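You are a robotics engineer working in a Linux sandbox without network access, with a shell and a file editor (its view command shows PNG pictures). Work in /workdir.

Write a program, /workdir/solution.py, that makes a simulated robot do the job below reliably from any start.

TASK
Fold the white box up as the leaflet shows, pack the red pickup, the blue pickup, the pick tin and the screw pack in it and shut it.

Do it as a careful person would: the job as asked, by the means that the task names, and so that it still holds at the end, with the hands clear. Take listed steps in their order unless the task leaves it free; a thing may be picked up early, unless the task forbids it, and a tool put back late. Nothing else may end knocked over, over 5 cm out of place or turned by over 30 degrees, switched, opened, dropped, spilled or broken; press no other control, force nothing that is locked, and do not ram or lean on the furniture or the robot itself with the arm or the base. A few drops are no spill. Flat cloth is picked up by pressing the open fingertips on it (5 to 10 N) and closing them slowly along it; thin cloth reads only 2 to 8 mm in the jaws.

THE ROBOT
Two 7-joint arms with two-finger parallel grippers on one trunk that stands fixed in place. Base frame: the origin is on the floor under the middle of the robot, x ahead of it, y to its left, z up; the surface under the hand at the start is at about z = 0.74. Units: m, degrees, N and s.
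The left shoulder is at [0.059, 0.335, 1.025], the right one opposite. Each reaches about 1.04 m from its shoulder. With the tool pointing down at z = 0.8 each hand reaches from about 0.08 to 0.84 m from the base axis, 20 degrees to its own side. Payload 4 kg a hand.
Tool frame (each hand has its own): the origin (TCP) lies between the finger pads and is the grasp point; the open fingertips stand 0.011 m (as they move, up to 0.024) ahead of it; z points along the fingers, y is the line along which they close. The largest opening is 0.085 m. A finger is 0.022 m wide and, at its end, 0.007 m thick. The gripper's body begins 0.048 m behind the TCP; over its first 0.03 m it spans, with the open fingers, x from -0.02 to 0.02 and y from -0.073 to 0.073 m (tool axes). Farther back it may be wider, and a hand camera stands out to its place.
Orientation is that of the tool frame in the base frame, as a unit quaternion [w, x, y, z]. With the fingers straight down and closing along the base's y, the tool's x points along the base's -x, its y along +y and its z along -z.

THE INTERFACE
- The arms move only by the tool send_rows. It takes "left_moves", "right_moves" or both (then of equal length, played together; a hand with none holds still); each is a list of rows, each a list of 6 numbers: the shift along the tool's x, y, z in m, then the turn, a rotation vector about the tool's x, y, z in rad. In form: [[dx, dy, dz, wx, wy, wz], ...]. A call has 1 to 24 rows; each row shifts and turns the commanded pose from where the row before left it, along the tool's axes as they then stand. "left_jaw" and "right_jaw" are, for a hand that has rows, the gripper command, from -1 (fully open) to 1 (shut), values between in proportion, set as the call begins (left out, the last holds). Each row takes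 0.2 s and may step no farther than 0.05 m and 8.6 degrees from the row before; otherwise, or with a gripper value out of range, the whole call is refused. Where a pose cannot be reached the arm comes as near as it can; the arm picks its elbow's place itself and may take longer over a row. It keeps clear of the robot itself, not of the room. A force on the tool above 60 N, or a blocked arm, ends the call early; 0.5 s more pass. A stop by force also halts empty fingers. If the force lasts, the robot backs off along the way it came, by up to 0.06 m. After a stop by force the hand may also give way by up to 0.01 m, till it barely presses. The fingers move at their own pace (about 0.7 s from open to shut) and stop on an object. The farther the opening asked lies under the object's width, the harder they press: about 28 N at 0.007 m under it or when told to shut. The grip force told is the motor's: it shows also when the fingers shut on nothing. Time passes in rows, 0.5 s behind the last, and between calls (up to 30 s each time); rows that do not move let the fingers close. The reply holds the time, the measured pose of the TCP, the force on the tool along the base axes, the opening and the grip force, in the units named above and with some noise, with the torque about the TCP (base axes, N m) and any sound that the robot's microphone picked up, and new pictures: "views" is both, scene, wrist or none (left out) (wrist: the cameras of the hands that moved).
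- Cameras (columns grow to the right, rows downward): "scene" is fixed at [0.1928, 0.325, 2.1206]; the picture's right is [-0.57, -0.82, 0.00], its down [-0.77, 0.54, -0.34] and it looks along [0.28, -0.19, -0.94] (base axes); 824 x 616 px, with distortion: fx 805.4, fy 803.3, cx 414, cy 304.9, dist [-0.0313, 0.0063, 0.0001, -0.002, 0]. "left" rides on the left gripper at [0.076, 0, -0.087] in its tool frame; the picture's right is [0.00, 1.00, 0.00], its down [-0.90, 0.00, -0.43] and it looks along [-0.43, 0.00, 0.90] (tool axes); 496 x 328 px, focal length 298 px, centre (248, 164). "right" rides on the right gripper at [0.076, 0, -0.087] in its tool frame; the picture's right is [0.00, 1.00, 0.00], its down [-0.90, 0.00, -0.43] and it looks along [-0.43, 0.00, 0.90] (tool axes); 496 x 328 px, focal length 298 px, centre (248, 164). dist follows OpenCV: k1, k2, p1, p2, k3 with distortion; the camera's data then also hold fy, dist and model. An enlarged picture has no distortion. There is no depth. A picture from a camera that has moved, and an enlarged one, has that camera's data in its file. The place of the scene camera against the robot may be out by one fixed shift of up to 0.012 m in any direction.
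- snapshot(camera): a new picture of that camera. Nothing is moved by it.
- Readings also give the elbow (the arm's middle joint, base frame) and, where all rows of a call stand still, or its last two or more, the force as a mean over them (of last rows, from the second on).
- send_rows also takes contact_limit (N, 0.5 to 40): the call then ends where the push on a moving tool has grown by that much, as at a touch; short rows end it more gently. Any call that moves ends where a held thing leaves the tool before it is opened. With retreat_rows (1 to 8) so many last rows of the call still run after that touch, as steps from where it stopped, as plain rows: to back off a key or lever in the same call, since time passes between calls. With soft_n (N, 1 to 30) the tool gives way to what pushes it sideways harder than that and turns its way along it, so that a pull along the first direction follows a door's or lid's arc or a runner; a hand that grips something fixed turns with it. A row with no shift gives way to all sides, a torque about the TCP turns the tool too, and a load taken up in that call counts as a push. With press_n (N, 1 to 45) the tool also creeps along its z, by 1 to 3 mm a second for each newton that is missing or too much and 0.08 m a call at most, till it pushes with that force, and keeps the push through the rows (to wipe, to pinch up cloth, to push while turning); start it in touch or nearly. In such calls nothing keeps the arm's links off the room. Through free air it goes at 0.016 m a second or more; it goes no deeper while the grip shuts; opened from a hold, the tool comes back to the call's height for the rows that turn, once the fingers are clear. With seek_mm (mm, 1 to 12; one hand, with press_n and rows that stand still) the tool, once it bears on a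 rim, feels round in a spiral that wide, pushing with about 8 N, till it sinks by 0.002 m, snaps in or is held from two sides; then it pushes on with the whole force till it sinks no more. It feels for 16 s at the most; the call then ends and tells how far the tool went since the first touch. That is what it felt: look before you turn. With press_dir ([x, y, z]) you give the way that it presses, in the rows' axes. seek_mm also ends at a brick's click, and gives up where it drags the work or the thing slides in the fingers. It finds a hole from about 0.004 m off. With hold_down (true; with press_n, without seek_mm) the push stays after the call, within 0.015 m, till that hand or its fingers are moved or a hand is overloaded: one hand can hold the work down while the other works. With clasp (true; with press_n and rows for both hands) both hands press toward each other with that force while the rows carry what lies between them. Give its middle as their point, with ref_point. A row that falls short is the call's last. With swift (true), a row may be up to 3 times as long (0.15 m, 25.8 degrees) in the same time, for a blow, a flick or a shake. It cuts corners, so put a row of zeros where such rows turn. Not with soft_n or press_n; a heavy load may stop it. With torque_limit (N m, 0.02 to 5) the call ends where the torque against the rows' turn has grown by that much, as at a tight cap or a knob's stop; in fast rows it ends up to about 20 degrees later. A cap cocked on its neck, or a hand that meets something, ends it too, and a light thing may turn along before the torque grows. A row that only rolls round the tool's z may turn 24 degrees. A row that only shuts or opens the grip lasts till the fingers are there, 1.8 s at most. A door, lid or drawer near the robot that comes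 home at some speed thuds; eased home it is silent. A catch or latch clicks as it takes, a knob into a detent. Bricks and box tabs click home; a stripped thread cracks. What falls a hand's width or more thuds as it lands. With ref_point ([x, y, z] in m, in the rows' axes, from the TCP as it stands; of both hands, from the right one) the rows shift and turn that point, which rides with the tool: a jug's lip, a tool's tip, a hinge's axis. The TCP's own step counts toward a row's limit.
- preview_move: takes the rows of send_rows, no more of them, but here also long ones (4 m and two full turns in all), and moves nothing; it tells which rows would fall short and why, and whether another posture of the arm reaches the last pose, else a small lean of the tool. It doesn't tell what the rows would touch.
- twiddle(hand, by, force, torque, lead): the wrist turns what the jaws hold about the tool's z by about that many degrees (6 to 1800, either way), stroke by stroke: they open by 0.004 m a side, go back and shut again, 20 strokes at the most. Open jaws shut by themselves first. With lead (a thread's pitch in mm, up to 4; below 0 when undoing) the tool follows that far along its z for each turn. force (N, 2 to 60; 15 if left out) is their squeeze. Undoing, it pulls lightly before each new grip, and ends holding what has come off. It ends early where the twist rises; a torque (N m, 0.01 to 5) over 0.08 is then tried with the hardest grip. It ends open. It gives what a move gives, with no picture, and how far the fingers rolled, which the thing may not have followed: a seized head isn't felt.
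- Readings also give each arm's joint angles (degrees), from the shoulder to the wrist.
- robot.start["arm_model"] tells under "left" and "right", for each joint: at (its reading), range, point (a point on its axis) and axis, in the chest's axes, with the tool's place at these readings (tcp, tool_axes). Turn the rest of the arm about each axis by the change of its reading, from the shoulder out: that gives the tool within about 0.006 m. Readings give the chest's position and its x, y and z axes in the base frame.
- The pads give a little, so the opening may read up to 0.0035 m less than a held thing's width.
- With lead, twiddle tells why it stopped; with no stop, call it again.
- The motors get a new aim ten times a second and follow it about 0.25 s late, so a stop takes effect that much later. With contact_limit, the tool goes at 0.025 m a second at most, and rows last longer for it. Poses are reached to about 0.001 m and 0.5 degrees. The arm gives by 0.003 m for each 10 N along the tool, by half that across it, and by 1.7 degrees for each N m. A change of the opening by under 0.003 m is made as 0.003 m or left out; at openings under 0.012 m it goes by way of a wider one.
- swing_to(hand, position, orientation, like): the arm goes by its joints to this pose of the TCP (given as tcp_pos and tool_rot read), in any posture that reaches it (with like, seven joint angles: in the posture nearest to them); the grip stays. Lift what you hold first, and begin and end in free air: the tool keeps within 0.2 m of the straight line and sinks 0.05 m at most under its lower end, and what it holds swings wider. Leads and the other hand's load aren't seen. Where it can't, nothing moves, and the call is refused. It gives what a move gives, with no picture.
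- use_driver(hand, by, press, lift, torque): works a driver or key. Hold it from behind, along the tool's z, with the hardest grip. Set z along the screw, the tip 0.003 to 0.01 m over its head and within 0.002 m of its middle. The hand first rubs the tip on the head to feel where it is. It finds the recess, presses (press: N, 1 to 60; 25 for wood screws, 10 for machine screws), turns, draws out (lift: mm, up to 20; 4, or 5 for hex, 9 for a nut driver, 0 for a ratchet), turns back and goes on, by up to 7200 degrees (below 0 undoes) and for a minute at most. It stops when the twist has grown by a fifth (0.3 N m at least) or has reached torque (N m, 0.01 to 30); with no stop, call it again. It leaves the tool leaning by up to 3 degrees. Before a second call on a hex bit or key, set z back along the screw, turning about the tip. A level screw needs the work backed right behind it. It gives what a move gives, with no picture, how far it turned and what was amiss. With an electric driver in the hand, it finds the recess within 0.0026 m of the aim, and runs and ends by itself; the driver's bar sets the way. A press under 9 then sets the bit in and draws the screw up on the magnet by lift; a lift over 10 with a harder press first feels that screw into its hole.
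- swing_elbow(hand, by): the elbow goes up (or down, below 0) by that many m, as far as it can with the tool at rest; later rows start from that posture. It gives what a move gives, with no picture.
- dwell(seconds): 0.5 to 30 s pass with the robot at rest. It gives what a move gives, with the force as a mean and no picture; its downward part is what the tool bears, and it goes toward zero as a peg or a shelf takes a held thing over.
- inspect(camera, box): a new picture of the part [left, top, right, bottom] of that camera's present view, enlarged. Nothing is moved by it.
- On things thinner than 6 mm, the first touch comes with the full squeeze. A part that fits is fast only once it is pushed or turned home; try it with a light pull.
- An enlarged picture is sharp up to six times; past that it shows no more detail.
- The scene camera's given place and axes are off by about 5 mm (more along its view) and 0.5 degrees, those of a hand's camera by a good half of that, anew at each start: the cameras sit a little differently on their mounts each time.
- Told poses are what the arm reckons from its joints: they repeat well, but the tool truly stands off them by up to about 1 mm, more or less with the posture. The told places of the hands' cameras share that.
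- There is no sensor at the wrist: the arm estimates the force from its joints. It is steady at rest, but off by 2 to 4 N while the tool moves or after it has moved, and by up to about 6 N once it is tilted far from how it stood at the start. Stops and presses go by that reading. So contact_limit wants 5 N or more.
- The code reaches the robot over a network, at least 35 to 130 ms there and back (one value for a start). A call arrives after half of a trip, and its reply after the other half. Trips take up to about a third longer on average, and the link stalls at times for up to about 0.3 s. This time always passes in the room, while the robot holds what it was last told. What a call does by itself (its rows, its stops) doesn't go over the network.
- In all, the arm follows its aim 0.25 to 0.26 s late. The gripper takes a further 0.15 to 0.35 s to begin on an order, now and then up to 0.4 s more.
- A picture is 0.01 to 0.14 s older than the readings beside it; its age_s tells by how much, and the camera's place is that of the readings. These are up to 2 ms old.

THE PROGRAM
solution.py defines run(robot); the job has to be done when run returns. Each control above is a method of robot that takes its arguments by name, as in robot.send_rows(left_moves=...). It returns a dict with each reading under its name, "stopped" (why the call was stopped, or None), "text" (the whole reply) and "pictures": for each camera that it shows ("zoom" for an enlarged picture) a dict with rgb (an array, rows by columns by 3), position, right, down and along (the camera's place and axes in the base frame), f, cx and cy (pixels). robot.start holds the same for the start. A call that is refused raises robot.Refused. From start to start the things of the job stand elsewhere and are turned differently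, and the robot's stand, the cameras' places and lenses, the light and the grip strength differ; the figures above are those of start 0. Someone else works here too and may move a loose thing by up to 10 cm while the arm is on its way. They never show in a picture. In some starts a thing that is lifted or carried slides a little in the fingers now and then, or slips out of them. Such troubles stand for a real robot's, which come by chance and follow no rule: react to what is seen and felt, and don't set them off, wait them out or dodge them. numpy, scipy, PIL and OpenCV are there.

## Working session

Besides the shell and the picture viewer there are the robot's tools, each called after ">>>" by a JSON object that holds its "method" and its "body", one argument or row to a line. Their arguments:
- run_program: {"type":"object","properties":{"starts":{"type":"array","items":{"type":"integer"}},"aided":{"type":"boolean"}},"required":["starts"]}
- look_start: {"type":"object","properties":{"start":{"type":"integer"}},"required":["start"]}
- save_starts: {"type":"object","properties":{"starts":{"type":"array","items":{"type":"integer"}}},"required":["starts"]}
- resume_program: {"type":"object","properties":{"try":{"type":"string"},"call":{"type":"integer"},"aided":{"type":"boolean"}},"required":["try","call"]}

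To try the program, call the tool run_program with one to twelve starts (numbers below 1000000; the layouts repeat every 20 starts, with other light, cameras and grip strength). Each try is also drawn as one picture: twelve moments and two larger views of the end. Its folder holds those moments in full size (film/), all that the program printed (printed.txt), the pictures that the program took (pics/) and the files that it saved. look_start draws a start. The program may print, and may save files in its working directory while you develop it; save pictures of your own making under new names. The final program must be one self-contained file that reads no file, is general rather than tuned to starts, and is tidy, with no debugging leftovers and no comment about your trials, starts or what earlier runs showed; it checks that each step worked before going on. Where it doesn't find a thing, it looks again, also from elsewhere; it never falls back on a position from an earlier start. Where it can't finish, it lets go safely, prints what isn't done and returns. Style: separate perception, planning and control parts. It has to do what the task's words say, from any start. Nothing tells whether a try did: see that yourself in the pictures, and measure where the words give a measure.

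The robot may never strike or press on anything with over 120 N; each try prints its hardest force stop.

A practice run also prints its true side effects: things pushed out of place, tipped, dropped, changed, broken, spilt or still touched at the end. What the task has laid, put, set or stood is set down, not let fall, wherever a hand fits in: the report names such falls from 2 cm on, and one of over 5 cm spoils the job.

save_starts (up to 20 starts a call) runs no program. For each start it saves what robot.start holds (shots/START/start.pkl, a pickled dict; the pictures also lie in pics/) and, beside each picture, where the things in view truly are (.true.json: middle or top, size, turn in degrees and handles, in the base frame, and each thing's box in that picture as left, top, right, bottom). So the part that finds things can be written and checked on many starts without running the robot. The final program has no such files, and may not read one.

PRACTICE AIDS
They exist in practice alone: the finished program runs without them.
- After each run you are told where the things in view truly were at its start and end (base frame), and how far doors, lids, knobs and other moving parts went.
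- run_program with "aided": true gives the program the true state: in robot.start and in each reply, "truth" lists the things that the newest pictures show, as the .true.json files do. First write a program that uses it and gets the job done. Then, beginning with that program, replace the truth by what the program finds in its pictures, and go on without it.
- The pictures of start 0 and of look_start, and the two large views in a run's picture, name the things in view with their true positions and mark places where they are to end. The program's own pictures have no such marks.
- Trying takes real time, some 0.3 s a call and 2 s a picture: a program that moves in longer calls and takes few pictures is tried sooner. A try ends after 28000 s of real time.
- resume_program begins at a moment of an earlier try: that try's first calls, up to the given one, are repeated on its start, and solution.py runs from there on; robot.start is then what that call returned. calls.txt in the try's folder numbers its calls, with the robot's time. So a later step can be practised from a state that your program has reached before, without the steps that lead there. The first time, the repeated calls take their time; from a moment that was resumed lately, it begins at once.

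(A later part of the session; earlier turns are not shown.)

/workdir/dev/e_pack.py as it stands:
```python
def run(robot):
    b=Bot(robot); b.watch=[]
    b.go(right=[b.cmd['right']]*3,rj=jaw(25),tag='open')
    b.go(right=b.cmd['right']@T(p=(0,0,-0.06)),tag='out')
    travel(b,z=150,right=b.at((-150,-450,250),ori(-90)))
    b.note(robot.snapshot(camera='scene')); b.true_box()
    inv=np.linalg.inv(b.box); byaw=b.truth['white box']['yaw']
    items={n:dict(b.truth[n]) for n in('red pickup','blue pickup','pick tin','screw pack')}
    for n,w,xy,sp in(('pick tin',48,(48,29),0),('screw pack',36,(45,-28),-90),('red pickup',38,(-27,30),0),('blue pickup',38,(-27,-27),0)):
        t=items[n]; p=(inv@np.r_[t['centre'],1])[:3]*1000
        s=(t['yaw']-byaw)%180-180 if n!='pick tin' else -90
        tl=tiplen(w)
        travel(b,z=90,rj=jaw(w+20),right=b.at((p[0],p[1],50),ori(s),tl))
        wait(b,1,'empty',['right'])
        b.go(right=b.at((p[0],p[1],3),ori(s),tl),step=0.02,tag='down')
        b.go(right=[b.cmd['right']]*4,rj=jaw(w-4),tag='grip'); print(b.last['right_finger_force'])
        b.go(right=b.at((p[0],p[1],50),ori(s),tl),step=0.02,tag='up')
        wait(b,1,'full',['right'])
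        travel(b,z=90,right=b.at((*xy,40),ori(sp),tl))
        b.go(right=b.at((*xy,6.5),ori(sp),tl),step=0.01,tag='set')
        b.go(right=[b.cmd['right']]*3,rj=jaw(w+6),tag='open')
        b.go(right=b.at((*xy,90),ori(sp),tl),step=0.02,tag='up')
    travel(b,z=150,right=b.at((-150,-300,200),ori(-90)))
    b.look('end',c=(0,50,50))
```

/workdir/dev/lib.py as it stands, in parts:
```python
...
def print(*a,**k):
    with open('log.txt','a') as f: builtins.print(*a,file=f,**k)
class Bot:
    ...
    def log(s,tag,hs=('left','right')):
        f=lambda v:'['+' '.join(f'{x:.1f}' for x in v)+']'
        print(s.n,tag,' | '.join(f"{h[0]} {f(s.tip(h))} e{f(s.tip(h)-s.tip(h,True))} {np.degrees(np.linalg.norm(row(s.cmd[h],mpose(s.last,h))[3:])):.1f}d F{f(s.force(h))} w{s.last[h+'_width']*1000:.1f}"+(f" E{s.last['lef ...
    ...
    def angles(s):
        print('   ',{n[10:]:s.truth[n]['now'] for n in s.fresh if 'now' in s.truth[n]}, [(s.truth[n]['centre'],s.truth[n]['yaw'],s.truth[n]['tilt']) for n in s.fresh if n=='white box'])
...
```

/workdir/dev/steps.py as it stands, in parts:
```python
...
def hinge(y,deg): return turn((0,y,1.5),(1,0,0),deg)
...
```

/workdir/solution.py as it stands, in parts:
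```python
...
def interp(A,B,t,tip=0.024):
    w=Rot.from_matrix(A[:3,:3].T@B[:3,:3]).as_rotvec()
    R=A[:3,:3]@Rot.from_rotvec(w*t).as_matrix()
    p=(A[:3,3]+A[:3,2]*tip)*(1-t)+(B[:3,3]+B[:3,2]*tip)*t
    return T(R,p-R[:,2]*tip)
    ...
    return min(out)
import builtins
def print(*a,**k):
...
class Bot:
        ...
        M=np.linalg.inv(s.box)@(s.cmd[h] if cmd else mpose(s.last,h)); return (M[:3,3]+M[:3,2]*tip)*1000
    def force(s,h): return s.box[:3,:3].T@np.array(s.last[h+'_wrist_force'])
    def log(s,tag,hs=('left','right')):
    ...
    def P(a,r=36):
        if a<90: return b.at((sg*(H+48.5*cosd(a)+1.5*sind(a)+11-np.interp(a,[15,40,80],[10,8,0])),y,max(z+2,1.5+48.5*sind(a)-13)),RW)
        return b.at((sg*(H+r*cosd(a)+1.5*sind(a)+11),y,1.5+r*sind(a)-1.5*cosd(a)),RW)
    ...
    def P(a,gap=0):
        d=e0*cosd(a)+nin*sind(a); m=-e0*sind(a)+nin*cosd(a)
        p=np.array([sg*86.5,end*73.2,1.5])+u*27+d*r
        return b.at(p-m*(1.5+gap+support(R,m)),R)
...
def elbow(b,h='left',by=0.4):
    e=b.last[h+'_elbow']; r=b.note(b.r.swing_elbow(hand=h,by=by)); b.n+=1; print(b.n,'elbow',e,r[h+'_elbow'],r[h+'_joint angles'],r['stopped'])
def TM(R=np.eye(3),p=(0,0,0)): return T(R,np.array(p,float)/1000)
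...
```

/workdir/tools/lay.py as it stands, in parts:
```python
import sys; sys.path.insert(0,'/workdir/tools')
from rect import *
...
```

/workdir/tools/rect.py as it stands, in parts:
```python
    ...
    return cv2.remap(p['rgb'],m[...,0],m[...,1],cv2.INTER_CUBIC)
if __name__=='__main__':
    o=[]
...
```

```bash
cd /workdir; mkdir -p src old; cp dev/lib.py dev/steps.py dev/e_*.py old/; cat > src/p0_models.py <<'E'
"""Fold the white mailer box as its leaflet shows, pack four things in it and shut it.

Lengths are in mm and angles in degrees. The bench frame is the robot's base frame raised to the
bench top. The box frame has its origin on the bench under the middle of the box's floor, with X
away from the robot and Y toward the lid.
"""
import re
from collections import namedtuple

import cv2
import numpy as np
from scipy.optimize import least_squares
from scipy.spatial.transform import Rotation

inv = np.linalg.inv
norm = np.linalg.norm


class Trouble(Exception):
    """A step of the job could not be done."""


# --------------------------------------------------------------------------------------------
# Geometry
# --------------------------------------------------------------------------------------------

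def sind(angle):
    return np.sin(np.radians(angle))


def cosd(angle):
    return np.cos(np.radians(angle))


def unit(vector):
    return np.asarray(vector, float) / norm(vector)


def wrapped(angle, period=360):
    return (angle + period / 2) % period - period / 2


def rot(axis, angle):
    return Rotation.from_rotvec(unit(axis) * np.radians(angle)).as_matrix()


def rx(angle):
    return rot((1, 0, 0), angle)


def ry(angle):
    return rot((0, 1, 0), angle)


def rz(angle):
    return rot((0, 0, 1), angle)


def pose(rotation=np.eye(3), point=(0, 0, 0)):
    matrix = np.eye(4)
    matrix[:3, :3] = rotation
    matrix[:3, 3] = point
    return matrix


def shift(x=0, y=0, z=0):
    return pose(point=(x, y, z))


def level_pose(x, y, yaw):
    return pose(rz(yaw), (x, y, 0))


def yaw_of(frame):
    return np.degrees(np.arctan2(frame[1, 0], frame[0, 0]))


def apply(frame, points):
    return np.asarray(points, float) @ frame[:3, :3].T + frame[:3, 3]


def turn(point, axis, angle):
    """The rigid motion about the line through point along axis."""
    rotation = rot(axis, angle)
    return pose(rotation, np.asarray(point, float) - rotation @ point)


def difference(start, end):
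    """Shift and rotation vector (rad) from start to end, in the axes of start."""
    step = inv(start) @ end
    return step[:3, 3], Rotation.from_matrix(step[:3, :3]).as_rotvec()


# --------------------------------------------------------------------------------------------
# Models: the grippers, the box and the things to pack
# --------------------------------------------------------------------------------------------

HANDS = ('left', 'right')
OTHER = {'left': 'right', 'right': 'left'}
BENCH_HEIGHT = 740.0
FULL_OPENING = 85.3
TIP = 24.0            # from the TCP to the end of the shut fingers
HALF_FINGER = 11.0    # half a finger's width
WRIST = 309.0         # from the TCP back to the middle of the wrist
CAMERA_PLACE = np.array([76.0, 0.0, -87.0])
CAMERA_PITCH = 25.5
DOWN = np.diag([-1.0, 1.0, -1.0])


def tip_length(opening):
    """The fingertips draw back on an arc as they open."""
    return TIP - 0.94 * (56.8 - np.sqrt(57 ** 2 - (opening / 2 - 5) ** 2))


def attitude(spin=0, lean=0, toward=0):
    """Fingers down, spun about the vertical, with the wrist leaning to the azimuth `toward`."""
    return rot((-sind(toward), cosd(toward), 0), lean) @ rz(spin) @ DOWN


def tool(point, rotation, opening=0, offset=(0, 0), depth=0):
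    """The TCP pose that puts a point of the fingers at `point`.

    That point lies `depth` behind the fingertips, and `offset` from the tool's axis.
    """
    return pose(rotation, point - rotation @ (*offset, tip_length(opening) - depth))


def gripper_blocks(opening):
    """The gripper, its camera and the wrist as blocks in the tool frame: (block, axis, low/high)."""
    half, end = opening / 2, tip_length(opening)
    knuckle = max(60, 30 + half)
    return np.array([
        (-11, 11, half, half + 11.5, end - 40, end), (-11, 11, -half - 11.5, -half, end - 40, end),
        (-13.5, 13.5, half, half + 30, -35, end - 40), (-13.5, 13.5, -half - 30, -half, -35, end - 40),
        (-19, 19, -knuckle, knuckle, -70, -35), (-19, 19, -40, 40, -96, -70),
        (-35, 35, -35, 35, -200, -96), (-44, 44, -44, 44, -350, -200),
        (64, 98, -12, 12, -116, -84), (35, 82, -45, 45, -161, -136), (-55, -32, -12, 12, -119, -81),
    ], float).reshape(-1, 3, 2)


def gripper_skin(opening, spacing=14):
    """Points all over the gripper's surface, in the tool frame."""
    skin = []
    for block in gripper_blocks(opening):
        ticks = [np.linspace(low, high, int((high - low) / spacing) + 2) for low, high in block]
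        grid = np.stack(np.meshgrid(*ticks), -1).reshape(-1, 3)
        skin.append(grid[((grid == block[:, 0]) | (grid == block[:, 1])).sum(1) >= 2])
    return np.concatenate(skin)


Panel = namedtuple('Panel', 'parent pivot axis outline cuts')
HALF_CARD = 1.5
SIDE_HINGE, SIDE_HEIGHT, EAR_HINGE, WING_HINGE = 86.5, 48.5, 73.2, 81.5
FRONT_HINGE, TOP_HINGE, INNER_HINGE, INNER_EDGE = -76.5, -124.7, -131.7, -176.5
BACK_HINGE, LID_HINGE, FLAP_HINGE, FLAP_EDGE = 76.6, 124.9, 267.8, 307.0
ENDS = {'near': -1, 'far': 1}


def blank_panels():
    """The panels of the flat blank, parents first. `cuts` are the free edges of each."""
    def mirrored(line):
        return [(-x, y) for x, y in line[::-1]]

    def across(parent, y, way, half, open_end=False):
        cuts = [half + mirrored(half)] if open_end else [half, mirrored(half)]
        return Panel(parent, (0, y, HALF_CARD), (way, 0, 0), half + mirrored(half), cuts)

    base = [(SIDE_HINGE, FRONT_HINGE), (SIDE_HINGE, BACK_HINGE)]
    panels = {
        'base': Panel(None, None, None, base + mirrored(base), []),
        'front': across('base', FRONT_HINGE, -1, [(88, FRONT_HINGE), (88, TOP_HINGE)]),
        'top': across('front', TOP_HINGE, -1, [(84.5, TOP_HINGE), (84, INNER_HINGE)]),
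        'inner': across('top', INNER_HINGE, -1, [(84, INNER_HINGE), (81.5, INNER_EDGE), (64.5, INNER_EDGE),
                                                 (64.5, -179.5), (31.5, -179.5), (31.5, INNER_EDGE)], True),
        'back': across('base', BACK_HINGE, 1, [(87, BACK_HINGE), (87, LID_HINGE)]),
        'lid': across('back', LID_HINGE, 1, [(82.5, LID_HINGE), (82.5, FLAP_HINGE)])._replace(cuts=[]),
        'flap': across('lid', FLAP_HINGE, 1, [(77.5, FLAP_HINGE), (66.5, FLAP_EDGE)], True),
    }
    for end, sign in ENDS.items():
        def here(line):
            return [(sign * x, y) for x, y in line]

        edge = SIDE_HINGE + SIDE_HEIGHT
        side = here([(SIDE_HINGE, -EAR_HINGE), (edge, -EAR_HINGE), (edge, EAR_HINGE), (SIDE_HINGE, EAR_HINGE)])
        wing = here([(82.5, 131), (92, 134), (98, 138), (106, 148), (114, 162), (121.5, 176), (121.5, 246), (82.5, 261)])
        panels[f'{end}_side'] = Panel('base', (sign * SIDE_HINGE, 0, HALF_CARD), (0, -sign, 0), side, [side[1:3]])
        panels[f'{end}_wing'] = Panel('lid', (sign * WING_HINGE, 0, HALF_CARD), (0, -sign, 0), wing, [wing])
        for name, way, length in (('front', -1, 132.5), ('back', 1, 128.5)):
            ear = here([(90, way * EAR_HINGE), (90, way * length), (124, way * length),
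                        (133.5, way * (length - 19.5)), (133.5, way * EAR_HINGE)])
            panels[f'{end}_{name}_ear'] = Panel(f'{end}_side', (0, way * EAR_HINGE, HALF_CARD), (way, 0, 0), ear, [ear])
    return panels


PANELS = blank_panels()


def folded(name, **angles):
    """Where a panel goes, from the flat blank to the box frame, with the hinges at these angles."""
    panel = PANELS[name]
    if panel.parent is None:
        return np.eye(4)
    return folded(panel.parent, **angles) @ turn(panel.pivot, panel.axis, angles.get(name, 0))


class Carton:
    """What is known of the box: its pose on the bench and the angle of every hinge."""

    def __init__(self, frame):
        self.frame = frame
        self.angles = {name: 0.0 for name in PANELS if name != 'base'}


Kind = namedtuple('Kind', 'colour length width height place')
ITEMS = {   # in packing order; `place` is x, y and yaw in the box frame
    'pick tin': Kind('tin', 48, 48, 19, (48, 29, 0)),
    'screw pack': Kind('green', 60, 36, 19, (45, -28, -90)),
    'red pickup': Kind('red', 89, 38, 21, (-27, 30, 0)),
    'blue pickup': Kind('blue', 89, 38, 21, (-27, -27, 0)),
}


def item_outline(name):
    kind = ITEMS[name]
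    if kind.length == kind.width:
        around = np.arange(0, 360, 30)
        return np.c_[cosd(around), sind(around)] * kind.width / 2
    return np.array([(1, 1), (-1, 1), (-1, -1), (1, -1)]) * (kind.length / 2, kind.width / 2)


def raised(points, z=0.0):
    points = np.asarray(points, float)
    return np.concatenate([points, np.full(points.shape[:-1] + (1,), z)], -1)

E
cat > src/p1_perception.py <<'E'

# --------------------------------------------------------------------------------------------
# Perception
# --------------------------------------------------------------------------------------------

def tool_pose(reading, hand):
    w, x, y, z = reading[f'{hand}_tool_rot']
    point = np.array(reading[f'{hand}_tcp_pos']) * 1000 - (0, 0, BENCH_HEIGHT)
    return pose(Rotation.from_quat([x, y, z, w]).as_matrix(), point)


class Camera:
    """What is learnt about a hand's camera: its error of mounting and the colour of the bench in it."""

    def __init__(self, rgb):
        self.mount = np.zeros(6)
        tones = self.tones(rgb).reshape(-1, 3)
        warm = tones[(tones[:, 0] - tones[:, 1] > 0.35) & (tones[:, 2] > 3.8)]
        self.wood = np.median(warm if len(warm) > 500 else tones, axis=0)

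    @staticmethod
    def tones(rgb):
        """Redness, blueness and brightness, all logarithmic."""
        red, green, blue = cv2.split(np.log(cv2.GaussianBlur(rgb.astype(np.float32), (0, 0), 0.8) + 4))
        return np.dstack([red - green, blue - green, green])


class View:
    """A hand camera's picture, with the places of both grippers when it was taken."""

    def __init__(self, camera, picture, reading):
        self.camera = camera
        self.picture = picture
        self.told = pose(np.c_[picture['right'], picture['down'], picture['along']],
                         np.array(picture['position']) * 1000 - (0, 0, BENCH_HEIGHT))
        self.grippers = [(tool_pose(reading, hand), reading[f'{hand}_width'] * 1000) for hand in HANDS]
        self.blue = cv2.GaussianBlur(picture['rgb'][..., 2].astype(np.float32), (0, 0), 0.6)
        self.masks = self._colour_masks()
        self.clear = self._clear_of_grippers()

    def eye(self, mount=None):
        mount = self.camera.mount if mount is None else mount
        return self.told @ pose(Rotation.from_rotvec(np.radians(mount[3:])).as_matrix(), mount[:3])

    def project(self, points, mount=None):
        """Column and row of bench points; pixel centres lie at whole numbers."""
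        local = apply(inv(self.eye(mount)), points)
        depth = np.maximum(local[..., 2], 1.0)
        x, y = local[..., 0] / depth, local[..., 1] / depth
        picture = self.picture
        k1, k2, p1, p2, k3 = picture.get('dist', np.zeros(5))
        r2 = np.minimum(x * x + y * y, 2.0)
        gain = 1 + r2 * (k1 + r2 * (k2 + r2 * k3))
        x, y = x * gain + 2 * p1 * x * y + p2 * (r2 + 2 * x * x), y * gain + 2 * p2 * x * y + p1 * (r2 + 2 * y * y)
        return np.stack([picture['cx'] + picture['f'] * x, picture['cy'] + picture.get('fy', picture['f']) * y], -1) - 0.5

    @staticmethod
    def sample(image, pixels):
        pixels = np.clip(pixels, -1e4, 1e4).astype(np.float32)
        return cv2.remap(image, pixels[..., 0], pixels[..., 1], cv2.INTER_LINEAR)

    def _colour_masks(self):
        red, blue, light = cv2.split((Camera.tones(self.picture['rgb']) - self.camera.wood).astype(np.float32))
        yellow = (blue < -0.42) & (np.abs(red) < 0.4) & (light > -1.0)
        black = (light < -0.65) & (blue > -0.05) & (np.abs(red + 0.15) < 0.3)
        masks = {
            'wood': (np.abs(red + 0.3 * blue) < 0.13) & (blue > -0.42) & (blue < 0.19) & (light > -1.2),
            'card': (np.abs(red + 0.19) < 0.16) & (blue > 0.2) & (blue < 0.56) & (light > -0.75),
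            'red': (red > 0.27) & (blue > 0.14),
            'blue': (red < -0.3) & (blue > 0.56),
            'green': (red < -0.48) & (blue < 0.25),
            'tin': yellow | (black & (cv2.dilate(yellow.astype(np.uint8), np.ones((13, 13), np.uint8)) > 0)),
        }
        return {name: mask.astype(np.float32) for name, mask in masks.items()}

    def _clear_of_grippers(self):
        clear = np.ones(self.blue.shape, np.float32)
        to_eye = inv(self.eye())
        for frame, opening in self.grippers:
            for block in gripper_blocks(opening):
                ticks = [np.linspace(low - 2, high + 2, 4) for low, high in block]
                points = apply(frame, np.stack(np.meshgrid(*ticks), -1).reshape(-1, 3))
                points = points[apply(to_eye, points)[:, 2] > 25]
                if len(points) > 2:
                    cv2.fillConvexPoly(clear, cv2.convexHull(np.round(self.project(points)).astype(np.int32)), 0)
        clear[[0, -1]] = clear[:, [0, -1]] = 0
        return clear


class Grid:
    """A top view of a part of the bench; rows run along y and columns along x."""

    def __init__(self, low, high, cell):
        self.low, self.cell = np.array(low, float), cell
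        self.points = np.stack(np.meshgrid(np.arange(low[0], high[0], cell), np.arange(low[1], high[1], cell)), -1)
        self.shape = self.points.shape[:2]

    def cells(self, points):
        return (np.asarray(points, float)[..., :2] - self.low) / self.cell

    def at(self, image, points):
        cells = np.round(self.cells(points)).astype(int)
        return image[np.clip(cells[..., 1], 0, self.shape[0] - 1), np.clip(cells[..., 0], 0, self.shape[1] - 1)]

    def drawn(self, polygons, margin=0):
        image = np.zeros(self.shape, np.uint8)
        for polygon in polygons:
            cv2.fillPoly(image, [np.round(self.cells(polygon) * 16).astype(np.int32)], 1, shift=4)
        return self.distance(image > 0) <= margin

    def distance(self, mask):
        """How far each cell is from the mask."""
        return cv2.distanceTransform((~mask).astype(np.uint8), cv2.DIST_L2, cv2.DIST_MASK_PRECISE) * self.cell

    def seen(self, view, colour, z=0.0):
        """Where the view shows that colour at height z, and where it shows the bench at all."""
        pixels = view.project(raised(self.points, z))
        clear = view.sample(view.clear, pixels) > 0.99
        return (view.sample(view.masks[colour], pixels) > 0.5) & clear, clear


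BENCH = Grid((60, -620), (1060, 860), 4)


def blank_polygons(frame):
    return [apply(frame, raised(panel.outline)) for panel in PANELS.values()]


def find_blank(views):
    """The rough pose of the flat blank anywhere on the bench, or None."""
    card, seen = np.sum([BENCH.seen(view, 'card', 3) for view in views], axis=0)
    evidence = ((2 * card - seen) / np.maximum(seen, 1)).astype(np.float32)
    stamp = Grid((-280, -280), (281, 281), BENCH.cell)
    border = stamp.shape[0] // 2
    evidence = np.pad(evidence, border)
    best_score, best = 0.9, None
    for yaw in range(-180, 180, 3):
        centred = pose(rz(yaw)) @ shift(y=-64)
        polygons = blank_polygons(centred)
        inside = stamp.drawn(polygons)
        around = stamp.drawn(polygons, 20) & ~inside
        template = (inside / inside.sum() - around / around.sum()).astype(np.float32)
        _, score, _, (column, row) = cv2.minMaxLoc(cv2.matchTemplate(evidence, template, cv2.TM_CCORR))
        if score > best_score:
            best_score, best = score, shift(*BENCH.points[row, column]) @ centred
    return best


def find_item(view, name, near=None, radius=160):
    """The pose of a thing that stands on the bench or the box's floor, or None."""
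    kind = ITEMS[name]
    grid = Grid((120, -560), (1000, 500), 2.5) if near is None else Grid(near[:2] - radius, near[:2] + radius, 1)
    tops, clear = grid.seen(view, kind.colour, kind.height)
    feet, _ = grid.seen(view, kind.colour, 2)
    hidden = grid.distance(~clear) < 2 * grid.cell
    best_error, best = 16, None
    for outline in blobs(tops, grid):
        top = cv2.fillConvexPoly(np.zeros(grid.shape, np.uint8), outline, 1) > 0
        for foot_outline in blobs(feet, grid):
            both = top & (cv2.fillConvexPoly(np.zeros(grid.shape, np.uint8), foot_outline, 1) > 0)
            if both.sum() * grid.cell ** 2 < 0.5 * kind.length * kind.width or (both & hidden).any():
                continue
            centre, sides, yaw = cv2.minAreaRect(grid.points[both].astype(np.float32))
            error = abs(max(sides) + grid.cell - kind.length) + abs(min(sides) + grid.cell - kind.width)
            if error < best_error:
                best_error, best = error, level_pose(*centre, yaw + 90 * (sides[1] > sides[0]))
    return best


def blobs(mask, grid):
    """Convex outlines, in cells, of the mask's patches that are about as large as a thing to pack."""
    size = int(5 / grid.cell) | 1
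    mask = cv2.morphologyEx(mask.astype(np.uint8), cv2.MORPH_CLOSE, np.ones((size, size), np.uint8))
    hulls = [cv2.convexHull(c) for c in cv2.findContours(mask, cv2.RETR_EXTERNAL, cv2.CHAIN_APPROX_SIMPLE)[0]]
    return [hull for hull in hulls if 1000 < cv2.contourArea(hull) * grid.cell ** 2 < 8000]


class Bench:
    """The bench top as seen from several sides: its extent and what stands on it besides the job's things."""

    def __init__(self, views, blank, items):
        wood = np.any([BENCH.seen(view, 'wood')[0] for view in views], axis=0)
        wood = cv2.morphologyEx(wood.astype(np.uint8), cv2.MORPH_OPEN, np.ones((2, 2), np.uint8)) > 0
        x, y = BENCH.points[..., 0], BENCH.points[..., 1]
        self.front = x[:, wood.sum(0) * BENCH.cell > 150].min()
        self.wall = y[wood.sum(1) * BENCH.cell > 60].max()
        shapes = [apply(frame, raised(item_outline(name))) for name, frame in items.items()]
        own = BENCH.drawn(blank_polygons(blank), 10) | BENCH.drawn(shapes, 16)
        blocked = ~(wood | own) & ((x > self.front + 10) | (y > self.wall))
        blocked = cv2.morphologyEx(blocked.astype(np.uint8), cv2.MORPH_OPEN, np.ones((3, 3), np.uint8))
        tall = cv2.morphologyEx(blocked, cv2.MORPH_OPEN, np.ones((22, 22), np.uint8))
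        self.room = BENCH.distance(blocked > 0)
        self.headroom = BENCH.distance(tall > 0)

E
sed -i 's/^#!.*//' src/p0_models.py; cat > /tmp/t.py <<'E'
import pickle,json,sys,time
exec(open('/workdir/src/p0_models.py').read()+open('/workdir/src/p1_perception.py').read())
np.set_printoptions(suppress=True,precision=1,linewidth=200)
o=[]
for i in range(20):
    s=pickle.load(open(f'shots/{i}/start.pkl','rb')); D={}
    for c in('scene','left','right'): D.update({t['name']:t for t in json.load(open(f'shots/{i}/pics/000_{c}.true.json'))['things']})
    V=[View(Camera(s['pictures'][h]['rgb']),s['pictures'][h],s) for h in HANDS]
    t=time.time(); B=find_blank(V); b=D['white box']
    print(i,None if B is None else np.r_[B[:2,3]-np.array(b['centre'][:2])*1e3,yaw_of(B)-b['yaw']],end=' ')
    for n in ITEMS:
        r=[find_item(v,n) for v in V]
        print(n[:3],*['-' if F is None else np.r_[F[:2,3]-np.array(D[n]['centre'][:2])*1e3,wrapped(yaw_of(F)-D[n]['yaw'],180)*(n!='pick tin')] for F in r],end=' ')
    print(round(time.time()-t,1))
    if i in (0,3,6,8,13,18):
        for v in V:
            m=np.zeros(v.blue.shape+(3,),np.uint8)
            for k,c in dict(wood=(60,110,150),card=(255,255,255),red=(0,0,255),blue=(255,0,0),green=(0,200,0),tin=(0,255,255)).items(): m[v.masks[k]>0]=c
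            m[v.clear==0]=m[v.clear==0]//2+(60,0,60); o.append(m)
cv2.imwrite('/tmp/a.jpg',cv2.resize(np.vstack([np.hstack(o[4*j:4*j+4]) for j in range(3)]),None,fx=.75,fy=.75,interpolation=cv2.INTER_AREA),[1,88])
E
python3 /tmp/t.py | sed 's/  */ /g; s/\[ /[/g'
```

```text
0 [4.7 1.4 0. ] pic - [5.5 2. 0. ] scr - - red - [5.3 2.6 -1. ] blu [5.9 -4.6 -1.4] - 0.4
1 [3. -1. -1.] pic - [-3.2 -1.8 0. ] scr - [-2. -0.5 -7. ] red - [-3.8 -0.5 -1.3] blu - [-2.7 0.1 0. ] 0.4
2 [0.7 -1.9 -1. ] pic - [-2.8 1. 0. ] scr - [-3.2 1.8 0.6] red - - blu - [-2.6 3.1 -0.1] 0.4
3 [-0.2 -1.9 -1. ] pic - [2.5 0.5 -0. ] scr [3. -2.3 1. ] [2.4 2.1 1. ] red - [1.2 1.1 1. ] blu [2.4 -5.1 1.4] [1.4 4. -0.3] 0.4
4 [316.3 35.4 3. ] pic - [0.5 1.5 -0. ] scr - [0.3 1. 0.6] red - - blu - [0.4 3. 0.4] 0.4
5 [2. 2. 0.] pic - [7.2 5.5 0. ] scr - - red - [7.8 7.3 -0.9] blu - [7.7 4. 3. ] 0.4
6 [356. 24.2 199. ] pic - - scr - - red - - blu - [-0.8 5.3 0.8] 0.4
7 [-0.3 -4.6 -1. ] pic - - scr - - red - [-2.6 -0.3 0.2] blu [-0.1 -3.4 0.2] [-4.1 -0.9 0.2] 0.4
8 [3.3 -2.9 1. ] pic - [-0.1 1.1 -0. ] scr - - red - [-3.2 3. 2. ] blu - [-1.2 2.1 -0. ] 0.4
9 [7.3 -3.6 2. ] pic - [5.5 -2. 0. ] scr - [4.5 -2.4 -0.1] red - - blu - [6.3 0.5 -0.3] 0.4
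10 [-0.4 -0.8 -1. ] pic [-0.8 -2.5 -0. ] [1.8 2.5 0. ] scr [-0.6 -2.6 0.3] [2.7 0.8 0.3] red [-1.5 -7.2 3. ] - blu - - 0.4
11 [-0. -3.5 -1. ] pic - - scr - [3.8 -1.7 1.4] red - [3.2 -2.5 -0. ] blu [2.8 -0.5 -0.4] - 0.4
12 [0.3 -1.6 -0. ] pic [-1.8 4. -0. ] [-3. -1. -0.] scr - [-2.2 -1.2 2. ] red - - blu - [-0.8 0.4 -0.7] 0.4
13 [0.1 -3. -1. ] pic - [0.2 -1. -0. ] scr - [1.4 -2.6 -1. ] red - [0. -0.5 -0.4] blu - - 0.4
14 [-0.4 -1.8 -1. ] pic - - scr - - red - - blu - [0.7 -3.9 0. ] 0.4
15 [-1.2 2.1 -2. ] pic - [0.2 -0.3 -0. ] scr - [1.3 0. 2.6] red - - blu [-2.5 1.8 -0.8] [2.4 0.9 -0.8] 0.4
16 [1.3 -2.6 1. ] pic - [-1.8 -0.5 0. ] scr [2.8 -2.2 -1.3] [-2.6 -0.3 0.6] red - [-1.3 -2.6 0.6] blu - - 0.4
17 [3. -3.5 1. ] pic - [0. -1.8 -0. ] scr - [-0.4 -0.4 -1. ] red - - blu - - 0.4
18 [0.3 -4.9 0. ] pic - [2. 0. 0.] scr [1.5 -4.2 6. ] [0.2 -0.5 6. ] red - - blu - - 0.4
19 [3.6 -1.8 -1. ] pic [2.9 -0.1 0. ] [2.2 -2. 0. ] scr - [1.5 0.4 -1.7] red - - blu - [-1.9 -2.1 0.6] 0.4
```

View /tmp/a.jpg

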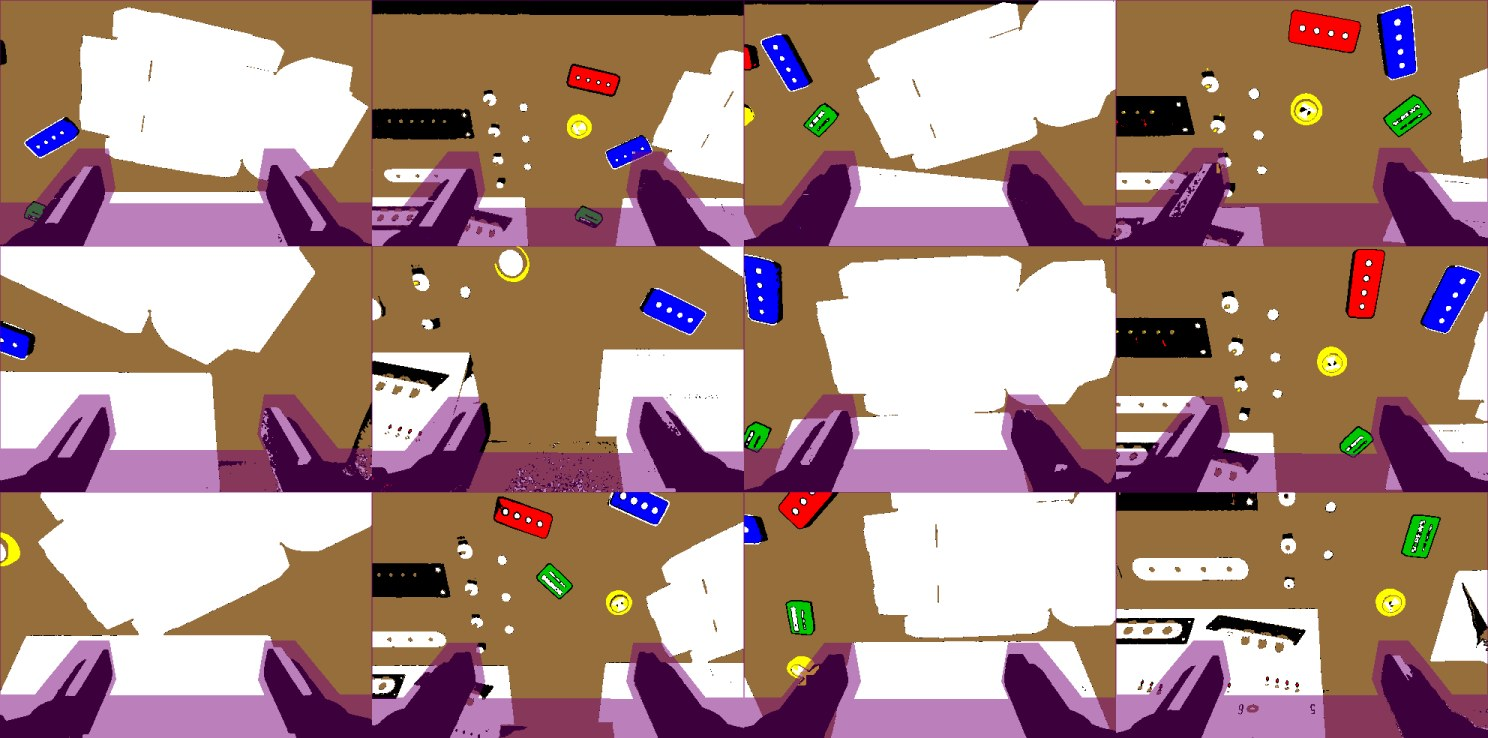

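```bash
cd /workdir; python3 - <<'E'
s=open('src/p0_models.py').read()
s=s.replace("(-13.5, 13.5, half, half + 30, -35, end - 40), (-13.5, 13.5, -half - 30, -half, -35, end - 40),","(-13.5, 13.5, half, half + 30, -48, end - 40), (-13.5, 13.5, -half - 30, -half, -48, end - 40),")
s=s.replace("(-19, 19, -knuckle, knuckle, -70, -35)","(-19, 19, -knuckle, knuckle, -70, -48)")
open('src/p0_models.py','w').write(s)
E
cat > src/p2_planning.py <<'E'

# --------------------------------------------------------------------------------------------
# Planning: where the box and the things go
# --------------------------------------------------------------------------------------------

SHOULDERS = {'left': np.array([59.0, 335.0, 285.0]), 'right': np.array([59.0, -335.0, 285.0])}
LEAST_STRETCH, MOST_STRETCH = 262.0, 718.0


def stretch(hand, frame):
    """The distance from the shoulder to the wrist with the tool at this pose."""
    return norm(apply(frame, (0, 0, -WRIST)) - SHOULDERS[hand])


def strain(hand, frame):
    """By how much a pose lies outside the arm's easy reach."""
    distance = stretch(hand, frame)
    return max(0, distance - MOST_STRETCH, LEAST_STRETCH - distance)


def hand_gap(first, first_opening, second, second_opening):
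    """The least distance between the two grippers; below 0 they overlap."""
    if norm(apply(first, (0, 0, -160)) - apply(second, (0, 0, -160))) > 420:
        return 50.0
    gaps = []
    for frame, own, other in ((inv(second) @ first, first_opening, second_opening),
                              (inv(first) @ second, second_opening, first_opening)):
        points, blocks = apply(frame, gripper_skin(own))[:, None], gripper_blocks(other)
        outside = np.maximum(blocks[:, :, 0] - points, points - blocks[:, :, 1])
        gaps.append(np.where(outside.max(2) > 0, norm(np.maximum(outside, 0), axis=2), outside.max(2)).min())
    return min(gaps)


def patch(x0, x1, y0, y1):
    return np.array([(x0, y0), (x1, y0), (x1, y1), (x0, y1)], float)


def rim(polygons, spacing=12):
    """Points along the edges of these polygons."""
    return raised(np.concatenate([np.linspace(a, b, int(norm(b - a) / spacing) + 2) for polygon in map(np.array, polygons)
                                  for a, b in zip(polygon, np.roll(polygon, -1, 0))]))


BLANK_RIM = rim([panel.outline for panel in PANELS.values()])
FINGER_LANES = rim([patch(130, 174, -25, 25), patch(-174, -130, -25, 25), patch(-16, 16, -210, -170)])
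TRAY_RIM = rim([patch(-88, 88, -78, 78)])
LID_RIM = rim([PANELS[name].outline for name in ('back', 'near_wing', 'far_wing', 'flap')])
DRAG_SPOT = 30.0


def slide_path(start, end, pivot=(0, DRAG_SPOT, 0), steps=6):
    """Poses of the box as it slides over the bench, turning about `pivot`."""
    swing = wrapped(yaw_of(end) - yaw_of(start))
    path = []
    for share in np.linspace(0, 1, steps + 1):
        rotation = rz(yaw_of(start) + share * swing)
        point = (1 - share) * apply(start, pivot) + share * apply(end, pivot)
        path.append(pose(rotation, point - rotation @ pivot))
    return path


def item_distance(name, frame):
    return BENCH.distance(BENCH.drawn([apply(frame, raised(item_outline(name)))]))


def swept_by_blank(start, site):
    return np.concatenate([apply(frame, BLANK_RIM) for frame in slide_path(start, site)[1:]] + [apply(site, FINGER_LANES)])


def choose_folding_site(bench, blank, items):
    """Where to fold the tray, square to the robot, and which things lie in the way to it."""
    distances = {name: item_distance(name, frame) for name, frame in items.items()}
    farthest = [tool((-60, 0, 27), attitude()), tool((0, -70, 40), attitude())]
    options = []
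    for x in np.arange(bench.front + 150, bench.front + 230, 8):
        for y in blank[1, 3] + np.arange(-120, 61, 10):
            site = level_pose(x, y, 0)
            swept = swept_by_blank(blank, site)
            room = BENCH.at(bench.room, swept)
            leeway = np.minimum(BENCH.at(bench.room, apply(blank, BLANK_RIM)), 8)
            slid, lanes = room[:-len(FINGER_LANES)].reshape(-1, len(BLANK_RIM)), room[-len(FINGER_LANES):]
            in_way = [name for name in items if BENCH.at(distances[name], swept).min() < 9]
            cost = (0.4 * norm(site[:2, 3] - blank[:2, 3]) + 60 * len(in_way)
                    + 30 * np.maximum(leeway - slid, 0).max() + 8 * max(0, 16 - lanes.min())
                    + 20 * sum(strain('right', site @ frame) for frame in farthest)
                    + 5 * max(0, y + 430 - bench.wall) + 1.5 * max(0, y - 215) + 0.5 * max(0, 420 - x))
            options.append((cost, site, in_way))
    return min(options, key=lambda option: option[0])[1:]


def choose_packing_site(bench, tray, items):
    """Where the finished tray slides to, so that both hands have room and reach for the rest."""
    distances = [item_distance(name, frame) for name, frame in items.items()]
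    far_room = rim([patch(0, 165, -80, 300)])
    options = []
    for x in tray[0, 3] + np.arange(-80, 61, 10):
        for y in tray[1, 3] + np.arange(-100, 1, 10):
            site = level_pose(x, y, 0)
            walls, lid = apply(site, TRAY_RIM), apply(site, LID_RIM)
            places = [site @ tool((*kind.place[:2], 5), attitude()) for kind in ITEMS.values()]
            cost = (0.2 * norm(site[:2, 3] - tray[:2, 3]) + 0.3 * abs(x - 470) + 0.3 * max(0, y - 120)
                    + 10 * max(0, bench.front + 100 - x) + 3 * max(0, y + 490 - bench.wall)
                    + 5 * max(0, 30 - BENCH.at(bench.room, walls).min())
                    + 10 * max(0, 12 - BENCH.at(bench.room, lid).min())
                    + 3 * max(0, 10 - BENCH.at(bench.headroom, apply(site, far_room)).min())
                    + sum(6 * max(0, 42 - BENCH.at(d, walls).min()) + 10 * max(0, 12 - BENCH.at(d, lid).min()) for d in distances)
                    + 10 * max(strain('right', frame) for frame in places))
            options.append((cost, site))
    return min(options, key=lambda option: option[0])[1]


def choose_parking(bench, name, items, keep_clear):
    """A free spot for a thing, near where it is and within easy reach of the right hand."""
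    taken = BENCH.distance(BENCH.drawn([cv2.convexHull(points[:, :2].astype(np.float32))[:, 0] for points in keep_clear]))
    room = np.minimum(bench.room, taken - 15)
    for other, frame in items.items():
        if other != name:
            room = np.minimum(room, item_distance(other, frame))
    outline = rim([item_outline(name)])
    reach = norm(BENCH.points - SHOULDERS['right'][:2], axis=2)
    usable = (reach > 330) & (reach < 670) & (BENCH.points[..., 0] > bench.front + 60) & (room > 35)
    options = []
    for spot in BENCH.points[::3, ::3][usable[::3, ::3]]:
        for yaw in (yaw_of(items[name]), 0):
            frame = level_pose(*spot, yaw)
            points = apply(frame, outline)
            cost = (0.3 * norm(spot - items[name][:2, 3]) + 8 * max(0, 32 - BENCH.at(room, points).min())
                    + 2 * max(0, 80 - BENCH.at(bench.headroom, points).min()))
            options.append((cost, frame))
    if not options:
        raise Trouble(f'there is no free spot for the {name}')
    return min(options, key=lambda option: option[0])[1]


Grasp = namedtuple('Grasp', 'item rotation pitch opening')
GRASP_HEIGHT = 4.0


def grasp_pose(name, grasp, frame, roll=True):
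    """The tool's pose for a thing at `frame`. Once gripped, the thing lies square between the pads."""
    rotation = grasp.rotation if roll else ry(grasp.pitch) @ DOWN
    lowest = HALF_FINGER * abs(rotation[2, 0]) + (grasp.opening / 2 + 7) * abs(rotation[2, 1])
    return frame @ tool((0, 0, GRASP_HEIGHT + lowest), rotation, ITEMS[name].width)


def choose_grasp(name, frame, obstacles):
    """How the right hand takes a thing across its width; `obstacles` are (distance map, height) pairs.

    The tool stays upright unless reach or room call for a lean.
    """
    kind = ITEMS[name]
    turns = range(0, 360, 30) if kind.length == kind.width else (0, 180)
    options = []
    for opening in (kind.width + 22, kind.width + 12):
        skin = gripper_skin(opening, 10)
        for spin in turns:
            item = frame @ pose(rz(spin))
            for pitch in (0, -12, 12, -24, 24, -36, 36):
                for roll in (0, -6, 6, -12, 12):
                    grasp = Grasp(item, ry(pitch) @ rx(roll) @ DOWN, pitch, opening)
                    target = grasp_pose(name, grasp, item)
                    points = apply(target, skin)
                    room = min([BENCH.at(distance, points[points[:, 2] < height]).min() for distance, height in obstacles])
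                    cost = (40 * bool(pitch or roll) + abs(pitch) + 5 * abs(roll) + 20 * strain('right', target)
                            + 20 * max(0, 7 - room) + (kind.width + 22 - opening)
                            + 5 * max(0, 35 - abs(wrapped(yaw_of(item) - bearing('right', target))))
                            + 0.03 * abs(wrapped(yaw_of(item) + 60)))
                    options.append((cost, grasp))
    return min(options, key=lambda option: option[0])[1]


def bearing(hand, frame):
    """The direction from the shoulder to the wrist; with this spin the last joint is at its limit."""
    x, y, _ = apply(frame, (0, 0, -WRIST)) - SHOULDERS[hand]
    return np.degrees(np.arctan2(y, x))


# --------------------------------------------------------------------------------------------
# Planning: tool paths
# --------------------------------------------------------------------------------------------

def blend(start, end, share):
    """A pose between two others, with the fingertip on a straight line."""
    rotation = start[:3, :3] @ Rotation.from_rotvec(difference(start, end)[1] * share).as_matrix()
    return tool((1 - share) * apply(start, (0, 0, TIP)) + share * apply(end, (0, 0, TIP)), rotation)


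def spin_of(hand, frame):
    """The tool's spin in the bench frame, counted so that the last joint never passes its limit."""
    axis = np.cross(frame[:3, 2], (0, 0, -1))
    upright = frame[:3, :3]
    if norm(axis) > 1e-6:
        upright = rot(axis, np.degrees(np.arctan2(norm(axis), -frame[2, 2]))) @ upright
    spin = np.degrees(np.arctan2(-upright[1, 0], -upright[0, 0]))
    return (spin + 30) % 360 - 30 if hand == 'left' else (spin - bearing(hand, frame)) % 360 - 360 + bearing(hand, frame)


def transit(hand, start, goal, height):
    """Up till the fingertip is at `height`, across, and down to the goal; in the bench frame."""
    tips = [apply(frame, (0, 0, TIP))[2] for frame in (start, goal)]
    height = max(height, min(tips))
    above_start, above_goal = (shift(z=max(0, height - z)) @ frame for z, frame in zip(tips, (start, goal)))
    spin = spin_of(hand, goal) - spin_of(hand, start)
    unspun = above_goal @ pose(rz(spin))
    across = [blend(above_start, unspun, share) @ pose(rz(-spin * share)) for share in (0.25, 0.5, 0.75, 1)]
    return [above_start, *across, goal]


def look_pose(target, distance, spin, tilt=0):
    """The tool's pose with its camera aimed at `target`, `tilt` off the vertical."""
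    camera = rz(spin) @ ry(-tilt)
    rotation = camera @ ry(CAMERA_PITCH) @ DOWN
    return pose(rotation, np.asarray(target, float) + camera @ (0, 0, distance) - rotation @ CAMERA_PLACE)


def backed_off(frame, distance):
    return frame @ shift(z=-distance)


def finger_reach(rotation, direction):
    """How far the end of the shut fingers stands out from their tip along a direction."""
    corners = [(x, y * half, -back) for x in (-HALF_FINGER, HALF_FINGER) for y in (-1, 1)
               for half, back in ((7, 0), (11.5, 5), (11.5, 20))]
    return (np.array(corners) @ rotation.T @ direction).max()


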